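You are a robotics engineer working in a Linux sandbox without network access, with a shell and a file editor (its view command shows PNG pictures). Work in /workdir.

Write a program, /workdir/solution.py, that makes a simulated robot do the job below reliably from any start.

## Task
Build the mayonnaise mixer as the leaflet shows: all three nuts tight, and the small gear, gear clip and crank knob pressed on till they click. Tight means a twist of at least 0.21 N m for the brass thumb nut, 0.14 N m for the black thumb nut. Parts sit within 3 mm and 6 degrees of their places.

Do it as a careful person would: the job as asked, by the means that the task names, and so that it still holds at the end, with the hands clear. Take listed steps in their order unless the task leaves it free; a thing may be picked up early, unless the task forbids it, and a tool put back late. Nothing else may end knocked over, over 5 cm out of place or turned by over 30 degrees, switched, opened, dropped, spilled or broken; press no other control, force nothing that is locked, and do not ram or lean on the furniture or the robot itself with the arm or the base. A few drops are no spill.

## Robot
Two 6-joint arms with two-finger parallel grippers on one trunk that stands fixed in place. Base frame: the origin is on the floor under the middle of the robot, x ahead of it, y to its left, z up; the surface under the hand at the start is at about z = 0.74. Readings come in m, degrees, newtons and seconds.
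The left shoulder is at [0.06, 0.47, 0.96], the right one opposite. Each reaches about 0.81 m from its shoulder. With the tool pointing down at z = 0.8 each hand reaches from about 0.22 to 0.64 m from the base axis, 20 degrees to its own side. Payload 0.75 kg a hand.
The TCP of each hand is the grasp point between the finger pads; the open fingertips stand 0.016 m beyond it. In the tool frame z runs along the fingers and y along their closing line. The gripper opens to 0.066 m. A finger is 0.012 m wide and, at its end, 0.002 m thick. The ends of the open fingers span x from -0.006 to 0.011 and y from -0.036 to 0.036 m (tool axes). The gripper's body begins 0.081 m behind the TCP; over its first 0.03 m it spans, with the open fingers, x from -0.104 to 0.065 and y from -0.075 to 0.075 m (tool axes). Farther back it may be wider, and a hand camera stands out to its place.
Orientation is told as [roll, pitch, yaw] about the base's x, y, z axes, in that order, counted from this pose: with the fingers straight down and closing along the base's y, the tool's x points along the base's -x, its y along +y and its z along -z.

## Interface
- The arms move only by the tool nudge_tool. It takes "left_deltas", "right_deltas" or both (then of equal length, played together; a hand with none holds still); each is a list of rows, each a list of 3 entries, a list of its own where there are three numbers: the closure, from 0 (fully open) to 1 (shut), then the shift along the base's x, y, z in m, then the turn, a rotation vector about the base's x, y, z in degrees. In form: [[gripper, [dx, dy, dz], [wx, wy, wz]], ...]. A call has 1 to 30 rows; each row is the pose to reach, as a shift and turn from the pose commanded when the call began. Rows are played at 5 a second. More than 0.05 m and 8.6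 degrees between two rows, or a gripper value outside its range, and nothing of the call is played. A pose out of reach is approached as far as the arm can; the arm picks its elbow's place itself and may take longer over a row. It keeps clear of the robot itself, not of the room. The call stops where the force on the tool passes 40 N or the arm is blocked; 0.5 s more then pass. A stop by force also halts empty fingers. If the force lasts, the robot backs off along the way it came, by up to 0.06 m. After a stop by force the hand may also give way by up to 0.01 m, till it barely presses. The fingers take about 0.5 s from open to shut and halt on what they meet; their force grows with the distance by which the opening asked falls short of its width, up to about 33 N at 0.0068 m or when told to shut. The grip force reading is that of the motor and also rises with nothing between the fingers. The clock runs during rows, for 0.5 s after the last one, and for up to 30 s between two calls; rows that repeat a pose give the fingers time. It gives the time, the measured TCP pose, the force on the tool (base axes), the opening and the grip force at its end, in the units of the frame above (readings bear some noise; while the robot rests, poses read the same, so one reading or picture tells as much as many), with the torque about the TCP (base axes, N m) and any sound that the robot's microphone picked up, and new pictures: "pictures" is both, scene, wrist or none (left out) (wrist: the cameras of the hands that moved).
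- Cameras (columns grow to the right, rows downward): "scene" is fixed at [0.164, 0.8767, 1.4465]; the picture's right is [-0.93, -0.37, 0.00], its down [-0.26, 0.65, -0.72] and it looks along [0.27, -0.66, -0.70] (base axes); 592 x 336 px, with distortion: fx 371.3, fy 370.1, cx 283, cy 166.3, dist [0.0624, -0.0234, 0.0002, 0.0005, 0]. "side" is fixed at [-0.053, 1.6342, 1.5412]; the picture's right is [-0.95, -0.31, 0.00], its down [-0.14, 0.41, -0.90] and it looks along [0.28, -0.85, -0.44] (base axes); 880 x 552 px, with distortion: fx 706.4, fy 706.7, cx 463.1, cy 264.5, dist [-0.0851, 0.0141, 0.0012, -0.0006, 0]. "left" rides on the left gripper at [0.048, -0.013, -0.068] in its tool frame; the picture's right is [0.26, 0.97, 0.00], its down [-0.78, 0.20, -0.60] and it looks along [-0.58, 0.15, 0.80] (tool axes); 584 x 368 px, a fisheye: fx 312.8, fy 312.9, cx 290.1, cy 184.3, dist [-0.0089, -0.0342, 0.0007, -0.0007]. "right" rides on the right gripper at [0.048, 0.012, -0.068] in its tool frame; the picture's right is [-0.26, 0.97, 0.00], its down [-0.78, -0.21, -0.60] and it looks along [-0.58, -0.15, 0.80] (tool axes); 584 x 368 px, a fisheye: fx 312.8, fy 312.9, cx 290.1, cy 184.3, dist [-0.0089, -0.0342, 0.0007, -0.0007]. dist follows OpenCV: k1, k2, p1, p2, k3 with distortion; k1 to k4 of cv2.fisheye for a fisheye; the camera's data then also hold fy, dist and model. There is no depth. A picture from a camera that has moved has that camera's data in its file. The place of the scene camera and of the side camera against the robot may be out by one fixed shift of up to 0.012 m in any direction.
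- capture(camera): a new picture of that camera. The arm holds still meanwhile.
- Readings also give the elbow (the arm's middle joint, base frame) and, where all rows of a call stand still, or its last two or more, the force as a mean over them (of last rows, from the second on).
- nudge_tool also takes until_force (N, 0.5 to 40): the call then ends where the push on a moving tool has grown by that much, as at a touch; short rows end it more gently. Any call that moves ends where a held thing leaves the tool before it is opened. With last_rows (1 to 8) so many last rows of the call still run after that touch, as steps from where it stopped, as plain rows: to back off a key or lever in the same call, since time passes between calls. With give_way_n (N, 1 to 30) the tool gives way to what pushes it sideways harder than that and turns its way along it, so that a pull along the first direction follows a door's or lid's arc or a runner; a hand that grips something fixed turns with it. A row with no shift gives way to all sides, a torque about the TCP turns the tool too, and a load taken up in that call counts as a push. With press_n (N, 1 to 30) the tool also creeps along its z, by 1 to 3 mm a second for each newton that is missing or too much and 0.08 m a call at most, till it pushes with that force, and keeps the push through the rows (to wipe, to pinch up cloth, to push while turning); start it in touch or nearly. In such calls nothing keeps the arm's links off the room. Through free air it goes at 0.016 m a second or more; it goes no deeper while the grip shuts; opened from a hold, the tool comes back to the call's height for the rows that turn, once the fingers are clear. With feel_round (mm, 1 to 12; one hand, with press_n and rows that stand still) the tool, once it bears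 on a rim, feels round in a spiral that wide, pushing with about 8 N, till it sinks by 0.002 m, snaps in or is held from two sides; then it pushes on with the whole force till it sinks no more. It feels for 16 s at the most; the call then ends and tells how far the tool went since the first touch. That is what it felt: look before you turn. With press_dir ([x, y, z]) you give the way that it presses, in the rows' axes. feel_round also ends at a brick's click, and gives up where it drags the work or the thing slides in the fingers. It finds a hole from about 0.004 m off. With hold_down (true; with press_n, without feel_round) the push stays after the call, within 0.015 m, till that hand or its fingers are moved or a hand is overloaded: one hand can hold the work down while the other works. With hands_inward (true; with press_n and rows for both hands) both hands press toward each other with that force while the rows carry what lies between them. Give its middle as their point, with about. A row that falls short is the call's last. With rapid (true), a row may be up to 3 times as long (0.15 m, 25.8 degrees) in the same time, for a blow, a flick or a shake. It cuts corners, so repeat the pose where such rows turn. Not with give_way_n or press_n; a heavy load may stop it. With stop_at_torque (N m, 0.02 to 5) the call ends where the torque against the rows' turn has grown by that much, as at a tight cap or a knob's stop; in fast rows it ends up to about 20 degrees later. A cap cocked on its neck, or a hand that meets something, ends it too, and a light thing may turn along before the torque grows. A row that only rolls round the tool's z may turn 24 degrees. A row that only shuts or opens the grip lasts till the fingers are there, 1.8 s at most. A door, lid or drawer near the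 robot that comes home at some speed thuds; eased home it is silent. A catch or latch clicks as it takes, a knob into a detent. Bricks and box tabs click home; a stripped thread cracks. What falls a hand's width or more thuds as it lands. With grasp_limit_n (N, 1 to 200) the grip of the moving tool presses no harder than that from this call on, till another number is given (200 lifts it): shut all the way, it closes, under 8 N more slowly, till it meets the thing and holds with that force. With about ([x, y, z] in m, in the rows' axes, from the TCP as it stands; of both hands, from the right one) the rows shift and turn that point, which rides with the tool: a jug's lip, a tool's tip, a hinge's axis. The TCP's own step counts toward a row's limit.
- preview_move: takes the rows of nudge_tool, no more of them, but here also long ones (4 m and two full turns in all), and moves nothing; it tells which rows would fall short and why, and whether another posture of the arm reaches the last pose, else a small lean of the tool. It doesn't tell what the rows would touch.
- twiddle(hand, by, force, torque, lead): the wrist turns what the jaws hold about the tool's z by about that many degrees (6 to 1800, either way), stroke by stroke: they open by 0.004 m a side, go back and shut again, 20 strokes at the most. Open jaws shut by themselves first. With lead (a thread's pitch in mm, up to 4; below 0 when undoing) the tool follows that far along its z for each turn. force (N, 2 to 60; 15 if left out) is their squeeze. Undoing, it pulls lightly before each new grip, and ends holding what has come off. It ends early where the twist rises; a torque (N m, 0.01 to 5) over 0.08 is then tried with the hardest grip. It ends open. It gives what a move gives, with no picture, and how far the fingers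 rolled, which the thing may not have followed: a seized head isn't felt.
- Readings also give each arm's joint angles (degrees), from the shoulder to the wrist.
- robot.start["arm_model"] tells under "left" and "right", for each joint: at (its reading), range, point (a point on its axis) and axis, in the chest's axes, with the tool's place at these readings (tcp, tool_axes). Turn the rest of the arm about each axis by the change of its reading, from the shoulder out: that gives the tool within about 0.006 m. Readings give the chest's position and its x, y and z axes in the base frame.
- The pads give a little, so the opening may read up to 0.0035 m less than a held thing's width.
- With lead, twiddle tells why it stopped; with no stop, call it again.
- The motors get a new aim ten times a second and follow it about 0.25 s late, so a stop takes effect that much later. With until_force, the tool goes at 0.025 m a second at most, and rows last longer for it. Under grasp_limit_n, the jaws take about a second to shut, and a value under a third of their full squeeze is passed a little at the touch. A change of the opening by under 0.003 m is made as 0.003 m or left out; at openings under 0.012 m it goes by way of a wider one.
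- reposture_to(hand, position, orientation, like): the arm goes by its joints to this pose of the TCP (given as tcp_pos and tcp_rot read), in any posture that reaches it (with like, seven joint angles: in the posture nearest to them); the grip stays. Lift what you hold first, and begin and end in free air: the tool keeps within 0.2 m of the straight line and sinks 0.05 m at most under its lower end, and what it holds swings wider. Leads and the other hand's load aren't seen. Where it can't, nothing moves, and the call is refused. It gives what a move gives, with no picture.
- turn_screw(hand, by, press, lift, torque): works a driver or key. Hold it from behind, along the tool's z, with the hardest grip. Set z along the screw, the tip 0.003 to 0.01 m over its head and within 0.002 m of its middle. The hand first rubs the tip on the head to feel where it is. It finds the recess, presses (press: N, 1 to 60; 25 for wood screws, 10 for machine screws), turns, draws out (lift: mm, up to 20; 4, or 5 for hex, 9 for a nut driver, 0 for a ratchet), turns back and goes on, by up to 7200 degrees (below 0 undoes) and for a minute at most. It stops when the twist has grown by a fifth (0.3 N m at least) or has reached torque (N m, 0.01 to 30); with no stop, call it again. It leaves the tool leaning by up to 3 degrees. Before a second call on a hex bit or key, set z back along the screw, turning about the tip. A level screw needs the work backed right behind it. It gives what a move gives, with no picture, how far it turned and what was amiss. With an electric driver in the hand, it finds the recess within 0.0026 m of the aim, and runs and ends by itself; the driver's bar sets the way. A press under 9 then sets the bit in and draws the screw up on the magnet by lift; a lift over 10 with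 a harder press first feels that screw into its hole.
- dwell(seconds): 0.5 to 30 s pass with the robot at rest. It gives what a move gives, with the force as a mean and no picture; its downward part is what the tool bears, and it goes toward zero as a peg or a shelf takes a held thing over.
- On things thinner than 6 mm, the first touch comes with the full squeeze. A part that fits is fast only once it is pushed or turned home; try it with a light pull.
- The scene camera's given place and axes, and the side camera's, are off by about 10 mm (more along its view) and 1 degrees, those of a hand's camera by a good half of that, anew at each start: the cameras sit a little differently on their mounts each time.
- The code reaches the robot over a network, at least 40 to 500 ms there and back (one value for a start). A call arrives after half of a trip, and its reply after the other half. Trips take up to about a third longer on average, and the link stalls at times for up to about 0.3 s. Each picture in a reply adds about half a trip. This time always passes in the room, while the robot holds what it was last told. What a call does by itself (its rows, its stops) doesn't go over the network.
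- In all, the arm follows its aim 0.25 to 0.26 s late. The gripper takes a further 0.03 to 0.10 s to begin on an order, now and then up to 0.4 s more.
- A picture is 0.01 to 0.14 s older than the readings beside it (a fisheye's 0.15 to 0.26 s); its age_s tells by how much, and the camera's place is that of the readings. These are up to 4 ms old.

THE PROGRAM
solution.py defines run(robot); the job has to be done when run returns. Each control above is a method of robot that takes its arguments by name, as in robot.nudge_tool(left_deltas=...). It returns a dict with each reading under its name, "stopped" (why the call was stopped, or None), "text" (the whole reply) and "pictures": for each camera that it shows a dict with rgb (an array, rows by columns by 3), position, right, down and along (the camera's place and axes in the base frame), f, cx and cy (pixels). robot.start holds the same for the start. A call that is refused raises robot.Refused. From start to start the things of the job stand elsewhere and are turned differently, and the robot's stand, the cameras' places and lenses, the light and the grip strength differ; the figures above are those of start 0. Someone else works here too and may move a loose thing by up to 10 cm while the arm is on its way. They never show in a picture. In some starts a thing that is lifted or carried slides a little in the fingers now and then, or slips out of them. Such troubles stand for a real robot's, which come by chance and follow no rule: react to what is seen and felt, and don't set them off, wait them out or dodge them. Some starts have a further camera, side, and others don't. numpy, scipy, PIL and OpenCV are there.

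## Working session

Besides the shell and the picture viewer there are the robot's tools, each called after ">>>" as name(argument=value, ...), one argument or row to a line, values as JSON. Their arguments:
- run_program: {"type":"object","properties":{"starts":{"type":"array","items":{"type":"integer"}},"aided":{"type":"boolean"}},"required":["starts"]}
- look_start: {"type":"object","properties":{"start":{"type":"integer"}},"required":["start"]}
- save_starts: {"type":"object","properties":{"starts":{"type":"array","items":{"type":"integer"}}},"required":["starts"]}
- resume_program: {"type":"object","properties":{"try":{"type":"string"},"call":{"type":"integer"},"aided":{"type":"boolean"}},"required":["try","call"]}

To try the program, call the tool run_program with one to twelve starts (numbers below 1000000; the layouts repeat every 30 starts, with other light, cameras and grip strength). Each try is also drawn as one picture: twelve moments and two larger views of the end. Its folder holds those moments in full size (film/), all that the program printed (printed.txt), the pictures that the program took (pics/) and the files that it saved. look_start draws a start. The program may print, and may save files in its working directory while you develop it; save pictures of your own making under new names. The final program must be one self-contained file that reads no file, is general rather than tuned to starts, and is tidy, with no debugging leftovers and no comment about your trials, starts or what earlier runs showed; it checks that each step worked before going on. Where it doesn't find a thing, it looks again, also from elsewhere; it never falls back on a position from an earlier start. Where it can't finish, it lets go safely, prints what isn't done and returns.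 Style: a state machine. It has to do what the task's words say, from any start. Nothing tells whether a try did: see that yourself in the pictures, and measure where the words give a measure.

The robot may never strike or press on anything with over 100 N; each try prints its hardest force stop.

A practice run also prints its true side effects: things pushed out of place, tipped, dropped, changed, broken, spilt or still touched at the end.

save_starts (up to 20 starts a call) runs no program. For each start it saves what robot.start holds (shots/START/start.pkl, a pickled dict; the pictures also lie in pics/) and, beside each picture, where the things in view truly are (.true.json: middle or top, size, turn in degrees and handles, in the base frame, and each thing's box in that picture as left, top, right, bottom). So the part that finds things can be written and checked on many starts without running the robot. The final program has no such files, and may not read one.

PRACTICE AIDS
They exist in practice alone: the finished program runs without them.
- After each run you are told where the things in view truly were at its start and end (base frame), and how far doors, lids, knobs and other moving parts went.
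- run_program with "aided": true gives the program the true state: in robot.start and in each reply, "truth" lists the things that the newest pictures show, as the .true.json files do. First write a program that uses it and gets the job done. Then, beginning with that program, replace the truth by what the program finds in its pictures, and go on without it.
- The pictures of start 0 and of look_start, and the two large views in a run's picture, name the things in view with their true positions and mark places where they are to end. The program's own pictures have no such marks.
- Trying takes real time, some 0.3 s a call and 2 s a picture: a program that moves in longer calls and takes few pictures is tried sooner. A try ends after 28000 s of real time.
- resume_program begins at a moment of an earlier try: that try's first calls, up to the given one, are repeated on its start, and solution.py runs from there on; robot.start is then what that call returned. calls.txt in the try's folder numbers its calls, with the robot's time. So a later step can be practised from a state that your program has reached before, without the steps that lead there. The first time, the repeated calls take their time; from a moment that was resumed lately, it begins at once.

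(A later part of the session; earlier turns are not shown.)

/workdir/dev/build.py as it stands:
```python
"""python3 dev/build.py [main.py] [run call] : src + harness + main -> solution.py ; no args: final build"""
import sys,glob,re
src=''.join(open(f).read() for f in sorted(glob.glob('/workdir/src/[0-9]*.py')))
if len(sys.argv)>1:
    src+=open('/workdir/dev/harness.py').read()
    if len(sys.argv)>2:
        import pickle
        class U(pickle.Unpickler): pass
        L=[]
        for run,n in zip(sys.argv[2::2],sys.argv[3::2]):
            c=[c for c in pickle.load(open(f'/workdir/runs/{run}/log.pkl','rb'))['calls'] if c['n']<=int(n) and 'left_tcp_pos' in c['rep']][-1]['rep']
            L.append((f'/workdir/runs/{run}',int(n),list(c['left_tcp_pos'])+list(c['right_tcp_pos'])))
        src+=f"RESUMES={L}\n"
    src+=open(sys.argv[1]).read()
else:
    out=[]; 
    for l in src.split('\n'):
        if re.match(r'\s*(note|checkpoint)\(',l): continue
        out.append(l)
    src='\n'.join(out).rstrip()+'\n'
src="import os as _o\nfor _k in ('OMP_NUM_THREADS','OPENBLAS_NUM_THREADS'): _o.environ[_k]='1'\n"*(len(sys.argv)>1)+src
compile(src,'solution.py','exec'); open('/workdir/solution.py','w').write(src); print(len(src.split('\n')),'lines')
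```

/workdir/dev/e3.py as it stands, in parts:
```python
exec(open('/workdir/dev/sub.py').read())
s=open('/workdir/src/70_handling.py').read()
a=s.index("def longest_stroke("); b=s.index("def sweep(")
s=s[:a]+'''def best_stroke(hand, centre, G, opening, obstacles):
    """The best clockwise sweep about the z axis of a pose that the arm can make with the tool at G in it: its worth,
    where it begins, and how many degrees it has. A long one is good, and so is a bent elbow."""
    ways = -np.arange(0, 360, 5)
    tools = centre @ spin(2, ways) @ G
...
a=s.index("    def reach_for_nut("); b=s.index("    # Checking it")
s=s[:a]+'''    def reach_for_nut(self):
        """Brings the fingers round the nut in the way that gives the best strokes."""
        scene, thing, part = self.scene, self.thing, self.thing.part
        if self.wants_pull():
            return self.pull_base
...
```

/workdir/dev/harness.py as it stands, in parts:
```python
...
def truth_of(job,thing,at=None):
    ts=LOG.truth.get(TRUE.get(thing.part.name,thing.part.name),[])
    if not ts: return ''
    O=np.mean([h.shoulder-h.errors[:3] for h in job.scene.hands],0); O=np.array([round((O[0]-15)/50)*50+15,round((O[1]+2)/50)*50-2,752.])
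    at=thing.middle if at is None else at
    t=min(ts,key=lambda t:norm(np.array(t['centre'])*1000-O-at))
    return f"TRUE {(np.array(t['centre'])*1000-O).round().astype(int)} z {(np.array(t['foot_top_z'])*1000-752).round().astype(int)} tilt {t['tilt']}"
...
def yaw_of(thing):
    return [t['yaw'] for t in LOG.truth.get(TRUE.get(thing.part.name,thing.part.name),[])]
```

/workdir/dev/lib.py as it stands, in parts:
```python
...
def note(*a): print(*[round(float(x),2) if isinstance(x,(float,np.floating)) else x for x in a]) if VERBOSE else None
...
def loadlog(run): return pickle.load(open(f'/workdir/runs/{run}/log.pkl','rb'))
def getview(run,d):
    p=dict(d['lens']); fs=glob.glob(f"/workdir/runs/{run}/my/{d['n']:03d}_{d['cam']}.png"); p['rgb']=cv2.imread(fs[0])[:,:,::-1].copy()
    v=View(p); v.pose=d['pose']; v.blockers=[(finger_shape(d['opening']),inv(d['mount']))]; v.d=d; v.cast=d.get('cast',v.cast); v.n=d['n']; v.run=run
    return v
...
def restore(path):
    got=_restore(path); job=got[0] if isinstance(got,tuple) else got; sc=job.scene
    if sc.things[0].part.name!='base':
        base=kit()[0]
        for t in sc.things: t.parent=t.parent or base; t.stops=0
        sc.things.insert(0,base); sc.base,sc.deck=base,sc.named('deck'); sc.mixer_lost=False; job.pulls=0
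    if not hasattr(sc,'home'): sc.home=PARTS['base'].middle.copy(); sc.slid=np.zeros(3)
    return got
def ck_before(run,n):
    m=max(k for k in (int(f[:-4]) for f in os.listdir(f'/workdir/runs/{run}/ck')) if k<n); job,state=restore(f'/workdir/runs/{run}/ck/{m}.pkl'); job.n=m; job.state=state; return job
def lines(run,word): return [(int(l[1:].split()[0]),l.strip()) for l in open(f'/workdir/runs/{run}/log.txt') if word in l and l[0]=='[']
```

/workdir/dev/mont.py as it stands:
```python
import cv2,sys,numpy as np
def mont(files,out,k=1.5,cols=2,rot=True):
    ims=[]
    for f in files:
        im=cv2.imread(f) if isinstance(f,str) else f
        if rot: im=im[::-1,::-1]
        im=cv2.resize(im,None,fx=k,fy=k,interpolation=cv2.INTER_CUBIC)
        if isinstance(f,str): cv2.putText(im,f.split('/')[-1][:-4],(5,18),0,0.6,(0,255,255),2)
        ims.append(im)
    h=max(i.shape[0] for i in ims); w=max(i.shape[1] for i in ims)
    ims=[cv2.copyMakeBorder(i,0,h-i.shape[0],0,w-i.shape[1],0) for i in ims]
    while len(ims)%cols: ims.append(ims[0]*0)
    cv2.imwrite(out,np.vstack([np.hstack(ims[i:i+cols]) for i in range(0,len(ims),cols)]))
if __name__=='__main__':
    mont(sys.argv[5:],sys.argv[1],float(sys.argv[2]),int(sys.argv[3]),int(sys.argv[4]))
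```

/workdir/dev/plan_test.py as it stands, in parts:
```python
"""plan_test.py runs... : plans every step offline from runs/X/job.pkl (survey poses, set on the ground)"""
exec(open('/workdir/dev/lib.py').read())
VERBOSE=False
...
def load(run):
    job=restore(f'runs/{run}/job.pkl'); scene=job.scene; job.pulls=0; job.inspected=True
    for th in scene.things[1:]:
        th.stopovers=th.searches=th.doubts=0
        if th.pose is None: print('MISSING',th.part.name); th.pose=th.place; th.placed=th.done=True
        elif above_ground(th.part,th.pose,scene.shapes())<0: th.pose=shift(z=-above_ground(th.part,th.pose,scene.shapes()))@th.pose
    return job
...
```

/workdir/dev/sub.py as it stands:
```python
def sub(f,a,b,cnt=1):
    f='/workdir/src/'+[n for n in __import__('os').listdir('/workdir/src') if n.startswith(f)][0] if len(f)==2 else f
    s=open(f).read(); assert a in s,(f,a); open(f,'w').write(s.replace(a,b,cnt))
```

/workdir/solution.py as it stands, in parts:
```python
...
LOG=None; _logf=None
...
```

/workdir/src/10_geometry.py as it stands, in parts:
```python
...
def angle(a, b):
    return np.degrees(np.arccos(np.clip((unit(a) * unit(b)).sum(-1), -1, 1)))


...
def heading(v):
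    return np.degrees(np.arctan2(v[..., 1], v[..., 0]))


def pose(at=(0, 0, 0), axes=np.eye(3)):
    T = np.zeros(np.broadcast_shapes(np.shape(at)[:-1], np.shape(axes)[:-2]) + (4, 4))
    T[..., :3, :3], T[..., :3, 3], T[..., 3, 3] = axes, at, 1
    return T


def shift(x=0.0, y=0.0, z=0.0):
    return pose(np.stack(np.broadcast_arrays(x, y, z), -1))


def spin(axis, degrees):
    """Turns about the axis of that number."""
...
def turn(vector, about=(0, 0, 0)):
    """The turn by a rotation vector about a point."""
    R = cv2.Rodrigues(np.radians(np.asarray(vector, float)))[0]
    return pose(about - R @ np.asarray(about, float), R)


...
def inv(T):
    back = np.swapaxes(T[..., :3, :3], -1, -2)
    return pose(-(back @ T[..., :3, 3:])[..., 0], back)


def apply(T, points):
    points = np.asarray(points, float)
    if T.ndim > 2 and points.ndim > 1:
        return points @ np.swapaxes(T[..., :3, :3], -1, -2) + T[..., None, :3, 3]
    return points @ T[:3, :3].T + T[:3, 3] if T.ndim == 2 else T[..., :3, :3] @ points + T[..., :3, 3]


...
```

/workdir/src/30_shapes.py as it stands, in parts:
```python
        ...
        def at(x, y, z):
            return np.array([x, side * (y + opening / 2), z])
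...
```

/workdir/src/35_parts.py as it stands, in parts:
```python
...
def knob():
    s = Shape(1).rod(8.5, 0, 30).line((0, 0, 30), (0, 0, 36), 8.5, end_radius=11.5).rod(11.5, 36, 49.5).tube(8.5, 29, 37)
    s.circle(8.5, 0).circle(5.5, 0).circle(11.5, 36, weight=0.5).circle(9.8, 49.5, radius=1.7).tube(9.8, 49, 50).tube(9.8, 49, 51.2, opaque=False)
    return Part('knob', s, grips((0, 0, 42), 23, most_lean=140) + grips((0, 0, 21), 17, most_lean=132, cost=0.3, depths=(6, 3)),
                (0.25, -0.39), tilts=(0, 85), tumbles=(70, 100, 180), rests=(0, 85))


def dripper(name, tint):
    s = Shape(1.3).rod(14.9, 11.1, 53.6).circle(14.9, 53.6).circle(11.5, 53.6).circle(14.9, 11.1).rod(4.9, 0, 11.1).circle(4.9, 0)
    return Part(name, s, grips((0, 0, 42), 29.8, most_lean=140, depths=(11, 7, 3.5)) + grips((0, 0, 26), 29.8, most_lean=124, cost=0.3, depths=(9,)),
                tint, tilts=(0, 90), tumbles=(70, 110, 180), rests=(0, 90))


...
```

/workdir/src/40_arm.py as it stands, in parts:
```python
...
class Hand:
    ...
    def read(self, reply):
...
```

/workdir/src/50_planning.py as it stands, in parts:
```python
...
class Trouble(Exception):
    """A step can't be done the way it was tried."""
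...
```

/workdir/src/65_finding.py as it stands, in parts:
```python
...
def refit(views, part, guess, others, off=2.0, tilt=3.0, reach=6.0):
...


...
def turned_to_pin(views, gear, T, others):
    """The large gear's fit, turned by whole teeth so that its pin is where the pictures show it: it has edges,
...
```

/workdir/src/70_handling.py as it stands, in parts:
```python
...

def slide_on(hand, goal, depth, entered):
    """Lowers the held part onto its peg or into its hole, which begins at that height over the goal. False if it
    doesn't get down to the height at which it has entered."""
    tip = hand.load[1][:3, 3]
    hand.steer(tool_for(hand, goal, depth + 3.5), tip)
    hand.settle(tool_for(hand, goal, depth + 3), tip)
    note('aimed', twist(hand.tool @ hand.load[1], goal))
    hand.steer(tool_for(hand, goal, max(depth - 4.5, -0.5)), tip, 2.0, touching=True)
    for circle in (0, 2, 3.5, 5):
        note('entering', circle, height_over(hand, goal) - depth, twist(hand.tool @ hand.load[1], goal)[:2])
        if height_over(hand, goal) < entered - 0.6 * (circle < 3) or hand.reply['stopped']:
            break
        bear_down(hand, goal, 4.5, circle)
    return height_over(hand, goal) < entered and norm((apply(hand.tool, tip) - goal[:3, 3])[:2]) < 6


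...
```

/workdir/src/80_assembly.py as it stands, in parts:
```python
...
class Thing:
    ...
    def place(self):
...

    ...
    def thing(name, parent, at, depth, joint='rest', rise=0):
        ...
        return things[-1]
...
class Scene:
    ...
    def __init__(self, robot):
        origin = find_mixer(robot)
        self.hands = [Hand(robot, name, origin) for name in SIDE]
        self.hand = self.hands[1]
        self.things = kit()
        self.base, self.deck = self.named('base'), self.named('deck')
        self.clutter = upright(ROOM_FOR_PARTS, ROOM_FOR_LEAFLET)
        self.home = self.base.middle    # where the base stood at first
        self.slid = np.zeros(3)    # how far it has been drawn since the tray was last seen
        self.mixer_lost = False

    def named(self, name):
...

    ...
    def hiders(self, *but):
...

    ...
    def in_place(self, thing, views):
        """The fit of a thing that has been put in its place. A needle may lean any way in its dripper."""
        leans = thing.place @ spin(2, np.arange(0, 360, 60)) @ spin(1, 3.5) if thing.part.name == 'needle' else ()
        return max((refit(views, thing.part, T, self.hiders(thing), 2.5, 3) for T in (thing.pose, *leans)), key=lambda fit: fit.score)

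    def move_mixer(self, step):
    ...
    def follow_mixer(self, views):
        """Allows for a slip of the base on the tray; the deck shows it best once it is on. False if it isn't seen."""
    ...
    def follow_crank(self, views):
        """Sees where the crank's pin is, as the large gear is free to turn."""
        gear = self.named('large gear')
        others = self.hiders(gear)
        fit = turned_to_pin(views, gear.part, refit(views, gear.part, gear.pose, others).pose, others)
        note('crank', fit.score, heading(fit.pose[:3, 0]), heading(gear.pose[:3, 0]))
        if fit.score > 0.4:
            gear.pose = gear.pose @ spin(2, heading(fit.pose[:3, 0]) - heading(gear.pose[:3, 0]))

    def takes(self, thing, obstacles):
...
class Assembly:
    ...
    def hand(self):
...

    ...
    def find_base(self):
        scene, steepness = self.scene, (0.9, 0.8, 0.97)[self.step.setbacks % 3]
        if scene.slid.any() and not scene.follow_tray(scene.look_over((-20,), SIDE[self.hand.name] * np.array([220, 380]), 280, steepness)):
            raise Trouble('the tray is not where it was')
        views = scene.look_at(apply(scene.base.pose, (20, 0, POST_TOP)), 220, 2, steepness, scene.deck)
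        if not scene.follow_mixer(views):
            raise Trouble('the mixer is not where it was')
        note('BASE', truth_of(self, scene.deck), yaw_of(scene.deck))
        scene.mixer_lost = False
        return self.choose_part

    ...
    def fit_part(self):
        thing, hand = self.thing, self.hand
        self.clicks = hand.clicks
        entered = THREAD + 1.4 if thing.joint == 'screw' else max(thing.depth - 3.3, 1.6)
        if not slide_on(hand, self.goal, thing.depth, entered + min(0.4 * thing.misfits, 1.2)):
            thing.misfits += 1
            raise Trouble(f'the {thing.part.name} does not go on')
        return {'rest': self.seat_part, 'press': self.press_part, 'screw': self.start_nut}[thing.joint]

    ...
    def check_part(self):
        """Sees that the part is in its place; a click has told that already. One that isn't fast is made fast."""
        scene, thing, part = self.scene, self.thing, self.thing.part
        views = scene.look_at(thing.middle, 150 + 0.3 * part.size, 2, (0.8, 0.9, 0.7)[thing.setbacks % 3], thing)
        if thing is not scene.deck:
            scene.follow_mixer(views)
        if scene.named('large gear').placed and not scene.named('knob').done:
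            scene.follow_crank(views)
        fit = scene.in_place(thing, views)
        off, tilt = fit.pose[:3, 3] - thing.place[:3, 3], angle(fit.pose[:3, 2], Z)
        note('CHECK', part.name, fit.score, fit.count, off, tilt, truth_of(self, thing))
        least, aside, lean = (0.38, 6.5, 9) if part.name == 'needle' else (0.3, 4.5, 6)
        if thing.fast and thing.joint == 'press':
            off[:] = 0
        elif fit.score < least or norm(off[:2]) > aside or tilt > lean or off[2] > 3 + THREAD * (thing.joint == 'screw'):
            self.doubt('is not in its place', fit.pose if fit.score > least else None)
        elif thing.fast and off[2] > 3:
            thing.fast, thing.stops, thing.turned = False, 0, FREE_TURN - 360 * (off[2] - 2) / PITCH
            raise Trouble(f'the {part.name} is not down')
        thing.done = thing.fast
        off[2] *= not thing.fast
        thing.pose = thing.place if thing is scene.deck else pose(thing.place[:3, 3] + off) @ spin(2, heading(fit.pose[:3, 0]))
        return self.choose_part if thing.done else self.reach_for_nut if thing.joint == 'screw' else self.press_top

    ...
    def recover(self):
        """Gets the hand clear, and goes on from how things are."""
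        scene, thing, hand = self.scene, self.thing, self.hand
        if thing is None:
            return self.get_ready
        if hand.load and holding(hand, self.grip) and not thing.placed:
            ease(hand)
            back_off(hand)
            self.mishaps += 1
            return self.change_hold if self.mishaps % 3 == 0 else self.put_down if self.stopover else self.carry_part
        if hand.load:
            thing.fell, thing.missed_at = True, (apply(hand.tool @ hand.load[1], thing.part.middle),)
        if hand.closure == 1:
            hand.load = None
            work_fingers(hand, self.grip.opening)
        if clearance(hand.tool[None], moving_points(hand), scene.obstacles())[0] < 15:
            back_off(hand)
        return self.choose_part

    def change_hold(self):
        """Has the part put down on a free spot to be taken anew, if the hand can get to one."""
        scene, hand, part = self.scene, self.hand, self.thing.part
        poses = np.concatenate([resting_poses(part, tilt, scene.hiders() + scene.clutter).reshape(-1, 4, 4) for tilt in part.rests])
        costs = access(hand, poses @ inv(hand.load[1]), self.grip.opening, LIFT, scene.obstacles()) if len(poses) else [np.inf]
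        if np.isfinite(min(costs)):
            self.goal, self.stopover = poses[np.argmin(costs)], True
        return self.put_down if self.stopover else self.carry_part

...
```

```bash
cd /workdir && export OMP_NUM_THREADS=1 OPENBLAS_NUM_THREADS=1 && cat > /tmp/e1.py <<'EOF'
exec(open('/workdir/dev/sub.py').read())
sub('80','''        """The fit of a thing that has been put in its place. A needle may lean any way in its dripper."""
        leans = thing.place @ spin(2, np.arange(0, 360, 60)) @ spin(1, 3.5) if thing.part.name == 'needle' else ()
        return max((refit(views, thing.part, T, self.hiders(thing), 2.5, 3) for T in (thing.pose, *leans)), key=lambda fit: fit.score)
''','''        """The fit of a thing that has been put in its place. A needle may lean any way in its dripper, and the knob
        may have turned the crank."""
        guesses = [thing.pose]
        if thing.part.name == 'needle':
            guesses += list(thing.place @ spin(2, np.arange(0, 360, 60)) @ spin(1, 3.5))
        if thing is self.knob:
            guesses += list(self.crank.pose @ spin(2, np.arange(-24, 25, 6)) @ thing.seat)
        fit = max((refit(views, thing.part, T, self.hiders(thing), 2.5, 3) for T in guesses), key=lambda fit: fit.score)
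        if thing is self.knob and fit.score > 0.4:
            self.turn_crank(apply(fit.pose, thing.part.middle))
        return fit
''')
sub('80','''        self.base, self.deck = self.named('base'), self.named('deck')
''','''        self.base, self.deck, self.crank, self.knob = map(self.named, ('base', 'deck', 'large gear', 'knob'))
''')
sub('80','''        """Sees where the crank's pin is, as the large gear is free to turn."""
        gear = self.named('large gear')
        others = self.hiders(gear)
        fit = turned_to_pin(views, gear.part, refit(views, gear.part, gear.pose, others).pose, others)
        note('crank', fit.score, heading(fit.pose[:3, 0]), heading(gear.pose[:3, 0]))
        if fit.score > 0.4:
            gear.pose = gear.pose @ spin(2, heading(fit.pose[:3, 0]) - heading(gear.pose[:3, 0]))
''','''        """Sees where the crank's pin is while that is bare, as the large gear is free to turn."""
        gear, others = self.crank, self.hiders(self.crank)
        if gear.placed and not self.knob.placed:
            fit = turned_to_pin(views, gear.part, refit(views, gear.part, gear.pose, others).pose, others)
            note('crank', fit.score, heading(fit.pose[:3, 0]), heading(gear.pose[:3, 0]))
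            if fit.score > 0.4:
                gear.pose = gear.pose @ spin(2, heading(fit.pose[:3, 0]) - heading(gear.pose[:3, 0]))

    def turn_crank(self, toward):
        """Allows for the crank's pin having gone round to that point. Gives the pin's shift."""
        before = self.knob.place[:3, 3]
        self.crank.pose = self.crank.pose @ spin(2, heading(apply(inv(self.crank.pose), toward)))
        return self.knob.place[:3, 3] - before
''')
sub('80','''        if scene.named('large gear').placed and not scene.named('knob').done:
            scene.follow_crank(views)
''','''        scene.follow_crank(views)
''')
sub('80','''        note('BASE', truth_of(self, scene.deck), yaw_of(scene.deck))
''','''        note('BASE', truth_of(self, scene.deck), yaw_of(scene.deck))
        scene.follow_crank(views)
''')
sub('80','''        thing, hand = self.thing, self.hand
        self.clicks = hand.clicks
''','''        scene, thing, hand = self.scene, self.thing, self.hand
        self.clicks = hand.clicks
''')
sub('80','''entered + min(0.4 * thing.misfits, 1.2)):
            thing.misfits += 1
            raise Trouble(f'the {thing.part.name} does not go on')
''','''entered + min(0.4 * thing.misfits, 1.2), 9 if thing is scene.knob else 6):
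            thing.misfits += 1
            raise Trouble(f'the {thing.part.name} does not go on')
        if thing is scene.knob:
            self.goal = pose(scene.turn_crank((hand.tool @ hand.load[1])[:3, 3])) @ self.goal
''')
sub('70','''def slide_on(hand, goal, depth, entered):
    """Lowers the held part onto its peg or into its hole, which begins at that height over the goal. False if it
    doesn't get down to the height at which it has entered."""''','''def slide_on(hand, goal, depth, entered, aside):
    """Lowers the held part onto its peg or into its hole, which begins at that depth over the goal. False if it
    doesn't get down to the height at which it has entered, or ends further aside than it can be."""''')
sub('70','''- goal[:3, 3])[:2]) < 6''','''- goal[:3, 3])[:2]) < aside''')
sub('80','''        """Has the part put down on a free spot to be taken anew, if the hand can get to one."""''','''        """Has the part put down on a free spot to be taken anew, if the hand can get to one, and the mixer looked at."""''')
sub('80','''            self.goal, self.stopover = poses[np.argmin(costs)], True
''','''            self.goal, self.stopover, scene.mixer_lost = poses[np.argmin(costs)], True, True
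''')
sub('/workdir/dev/lib.py',"    if not hasattr(sc,'home')","    sc.crank,sc.knob=sc.named('large gear'),sc.named('knob')\n    if not hasattr(sc,'home')")
EOF
python3 /tmp/e1.py && cat > dev/t3.py <<'EOF'
exec(open('/workdir/dev/lib.py').read())
VERBOSE=False
for run in sys.argv[1:]:
    L=loadlog(run); ds={(d['n'],d['cam']):d for d in L['views']}
    for n,l in lines(run,'CHECK knob'):
        job=ck_before(run,n); scene,thing=job.scene,job.thing
        views=[getview(run,d) for d in ds.values() if job.n<d['n']<=n]
        scene.follow_mixer(views); scene.follow_crank(views); h=heading(scene.crank.pose[:3,0])
        fit=scene.in_place(thing,views)
        yaw=[t['yaw']+90 for c in L['calls'] if c['n']<=n for t in c['rep'].get('truth',[]) if t['name']=='large gear'][-1]
        ent=[x.split('entering')[1] for m,x in lines(run,'entering') if m<n][-1]; pr=[x.split('press ')[1][:5] for m,x in lines(run,'] press ') if m<n][-1]
        print(run[-8:],n,f'{fit.score:.2f}',(fit.pose[:3,3]-thing.place[:3,3]).round(1),round(angle(fit.pose[:3,2],Z),1),'crank',round(h),round(heading(scene.crank.pose[:3,0])),'true',yaw,'fast',thing.fast,ent,pr,flush=True)
EOF
R=($(ls runs | grep "^03[01]")); (python3 dev/t3.py ${R[@]:0:12} > /tmp/a1.txt 2>&1 & python3 dev/t3.py ${R[@]:12} > /tmp/a2.txt 2>&1 ; wait); cat /tmp/a1.txt /tmp/a2.txt
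```

```text
start100 600 0.62 [ 0.1 -0.6 -2.1] 1.1 crank 1 -5 true -4.0 fast True  2 -12.33 [-0.76 -2.82] 21.0 
start106 613 0.65 [-1.   0.1 -3. ] 0.2 crank -4 -2 true -6.0 fast True  2 -10.56 [-0.57 -2.57] 9.0 [
start111 578 0.61 [-0.5 -0.4 -1.3] 0.9 crank -6 -7 true 0.0 fast True  2 -5.72 [-1.49 -0.8 ] 21.0 
start114 851 0.64 [ 0.4 -0.5 -1.6] 0.9 crank -5 -7 true -10.0 fast True  0 -4.7 [ 0.02 -0.32] 9.0 [
start127 781 0.65 [ 0.3  0.1 -2.4] 0.2 crank 2 7 true 6.0 fast True  2 -10.31 [-0.69  2.31] 9.0 [
_start75 631 0.67 [ 0.2  0.1 -1.9] 0.4 crank -6 1 true -2.0 fast True  2 -11.28 [-2.35 -2.55] 21.0 
_start77 609 0.66 [ 1.3 -0.4 -2.6] 0.6 crank -6 -7 true -9.0 fast True  2 -10.4 [-1.06 -3.09] 13.0 
_start78 742 0.72 [ 0.6  0.  -2.3] 0.2 crank 5 7 true 12.0 fast True  2 -11.15 [-1.52  3.34] 17.0 
_start79 619 0.66 [ 0.4  0.  -1.3] 0.1 crank -2 -2 true -3.0 fast True  0 -4.03 [-0.26 -0.21] 21.0 
_start82 668 0.68 [ 1.1 -0.1  0.1] 0.2 crank -1 1 true -1.0 fast False  0 -4.75 [ 0.94 -0.99] 25.0 
_start82 679 0.65 [ 0.7  0.1 -2. ] 0.3 crank -1 1 true -1.0 fast True  0 -4.75 [ 0.94 -0.99] 12 [ 
_start83 585 0.59 [-0.7  0.3 -3. ] 0.7 crank 0 -5 true -8.0 fast True  2 -11.65 [ 0.21 -5.28] 9.0 [
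_start86 653 0.68 [ 0.4 -0.1 -2.5] 0.7 crank -4 0 true -3.0 fast True  0 -3.93 [0.18 0.11] 21.0 
start140 481 0.64 [-0.5 -0.  -3.7] 0.4 crank 0 6 true -1.0 fast True  2 -7.5 [-1.42 -1.53] 21.0 
start145 611 0.67 [ 1.4  0.2 -1.9] 0.5 crank 5 16 true 17.0 fast True  2 -12.07 [-0.39  3.59] 17.0 
start147 532 0.62 [-2.3 -0.5 -2.7] 0.9 crank -1 5 true -1.0 fast True  0 -5.09 [ 0.8  -0.05] 21.0 
start148 496 0.66 [ 0.2  0.1 -2.7] 0.3 crank 1 3 true -1.0 fast True  2 -9.7 [-1.44 -3.19] 17.0 
start149 608 0.65 [ 0.2  0.  -2.1] 0.2 crank -1 -1 true -1.0 fast True  0 -5.39 [0.58 0.01] 13.0 
start150 663 0.71 [-0.1 -0.  -1.2] 0.4 crank -1 4 true 1.0 fast True  0 -4.05 [-1.    0.23] 17.0 
start151 691 0.68 [ 1.8 -0.1 -2.8] 0.3 crank 2 2 true 2.0 fast True  0 -7.62 [-0.85 -0.84] 25.0 
start152 685 0.65 [ 1.9 -0.3 -1.4] 0.2 crank -2 -6 true -3.0 fast True  2 -13.05 [-1.75 -1.58] 21.0 
start153 644 0.68 [ 0.4 -0.3 -2.8] 0.5 crank -2 -9 true -9.0 fast True  2 -10.43 [-0.81 -3.  ] 21.0 
start156 672 0.64 [ 0.4  0.1 -2.8] 0.2 crank -2 -4 true -7.0 fast True  2 -4.97 [-0.09 -1.92] 21.0 
start162 738 0.67 [ 1.4 -0.7 -2.4] 0.7 crank -3 -15 true -15.0 fast False  2 -12.36 [-0.39 -5.62] 29.0 
start162 742 0.66 [ 1.4 -0.6 -3.1] 0.4 crank -4 -17 true -15.0 fast False  2 -12.36 [-0.39 -5.62] 29.0 
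start164 635 0.58 [ 0.1 -0.4  0.8] 1.1 crank 122 120 true 121.0 fast True  2 -9.68 [0.18 1.29] 13.0 
```

```bash
cd /workdir && python3 dev/build.py && cat > dev/lint.py <<'EOF'
import ast,builtins,re,symtable
src=open('/workdir/solution.py').read(); tree=ast.parse(src)
top=symtable.symtable(src,'s','exec'); G={s.get_name() for s in top.get_symbols() if s.is_assigned() or s.is_imported() or s.is_namespace()}
def walk(t):
    for s in t.get_symbols():
        if s.is_global() and s.is_referenced() and s.get_name() not in G and not hasattr(builtins,s.get_name()): print('undefined',s.get_name(),t.get_name())
    for c in t.get_children(): walk(c)
walk(top)
for f in ast.walk(tree):
    if isinstance(f,ast.FunctionDef):
        st={n.id for n in ast.walk(f) if isinstance(n,ast.Name) and isinstance(n.ctx,ast.Store)}|{a.arg for a in f.args.args}
        ld={n.id for n in ast.walk(f) if isinstance(n,ast.Name) and isinstance(n.ctx,ast.Load)}
        for v in st-ld-{'_','self'}: print('unused var',f.name,v)
        if len(re.findall(r'\b'+f.name+r'\b',src))<2 and not f.name.startswith('__'): print('unused def',f.name)
for g in G:
    if len(re.findall(r'\b'+g+r'\b',src))<2: print('unused global',g)
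attrs={n.attr for n in ast.walk(tree) if isinstance(n,ast.Attribute) and isinstance(n.ctx,ast.Store)}-{n.attr for n in ast.walk(tree) if isinstance(n,ast.Attribute) and isinstance(n.ctx,ast.Load)}
print('unread attrs',attrs); print('long',[(i+1,len(l)) for i,l in enumerate(src.split('\n')) if len(l)>150])
print(re.findall(r'.*\b(?:note|checkpoint|truth|open|LOG)\(.*',src))
EOF
python3 dev/lint.py; sed -n 1,30p solution.py; grep -n "^def note\|^def checkpoint" src/*
```

```text
2407 lines
unread attrs set()
long [(665, 153), (2219, 151), (2289, 151)]
[]
from copy import copy
from dataclasses import dataclass
from itertools import product

import cv2
import numpy as np
from scipy.spatial import ConvexHull
from scipy.spatial.transform import Rotation

# ----------------------------------------------------------------------------
# Geometry. Lengths are in millimetres and angles in degrees; a pose is a 4 x 4 matrix. Places are told in the
# tray's frame: its origin is on the tray where the jar's axis is at first, x points to the crank and z up.
# ----------------------------------------------------------------------------
X, Y, Z = np.eye(3)


def unit(v):
    v = np.asarray(v, float)
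    return v / np.maximum(np.linalg.norm(v, axis=-1, keepdims=True), 1e-12)


def norm(v):
    return float(np.linalg.norm(v))


def angle(a, b):
    return np.degrees(np.arccos(np.clip((unit(a) * unit(b)).sum(-1), -1, 1)))


def wrap(degrees, period=360.0):
```

```bash
cd /workdir && cp -r src old/src_i && cp solution.py old/final_i.py
```

```text
(no output)
```

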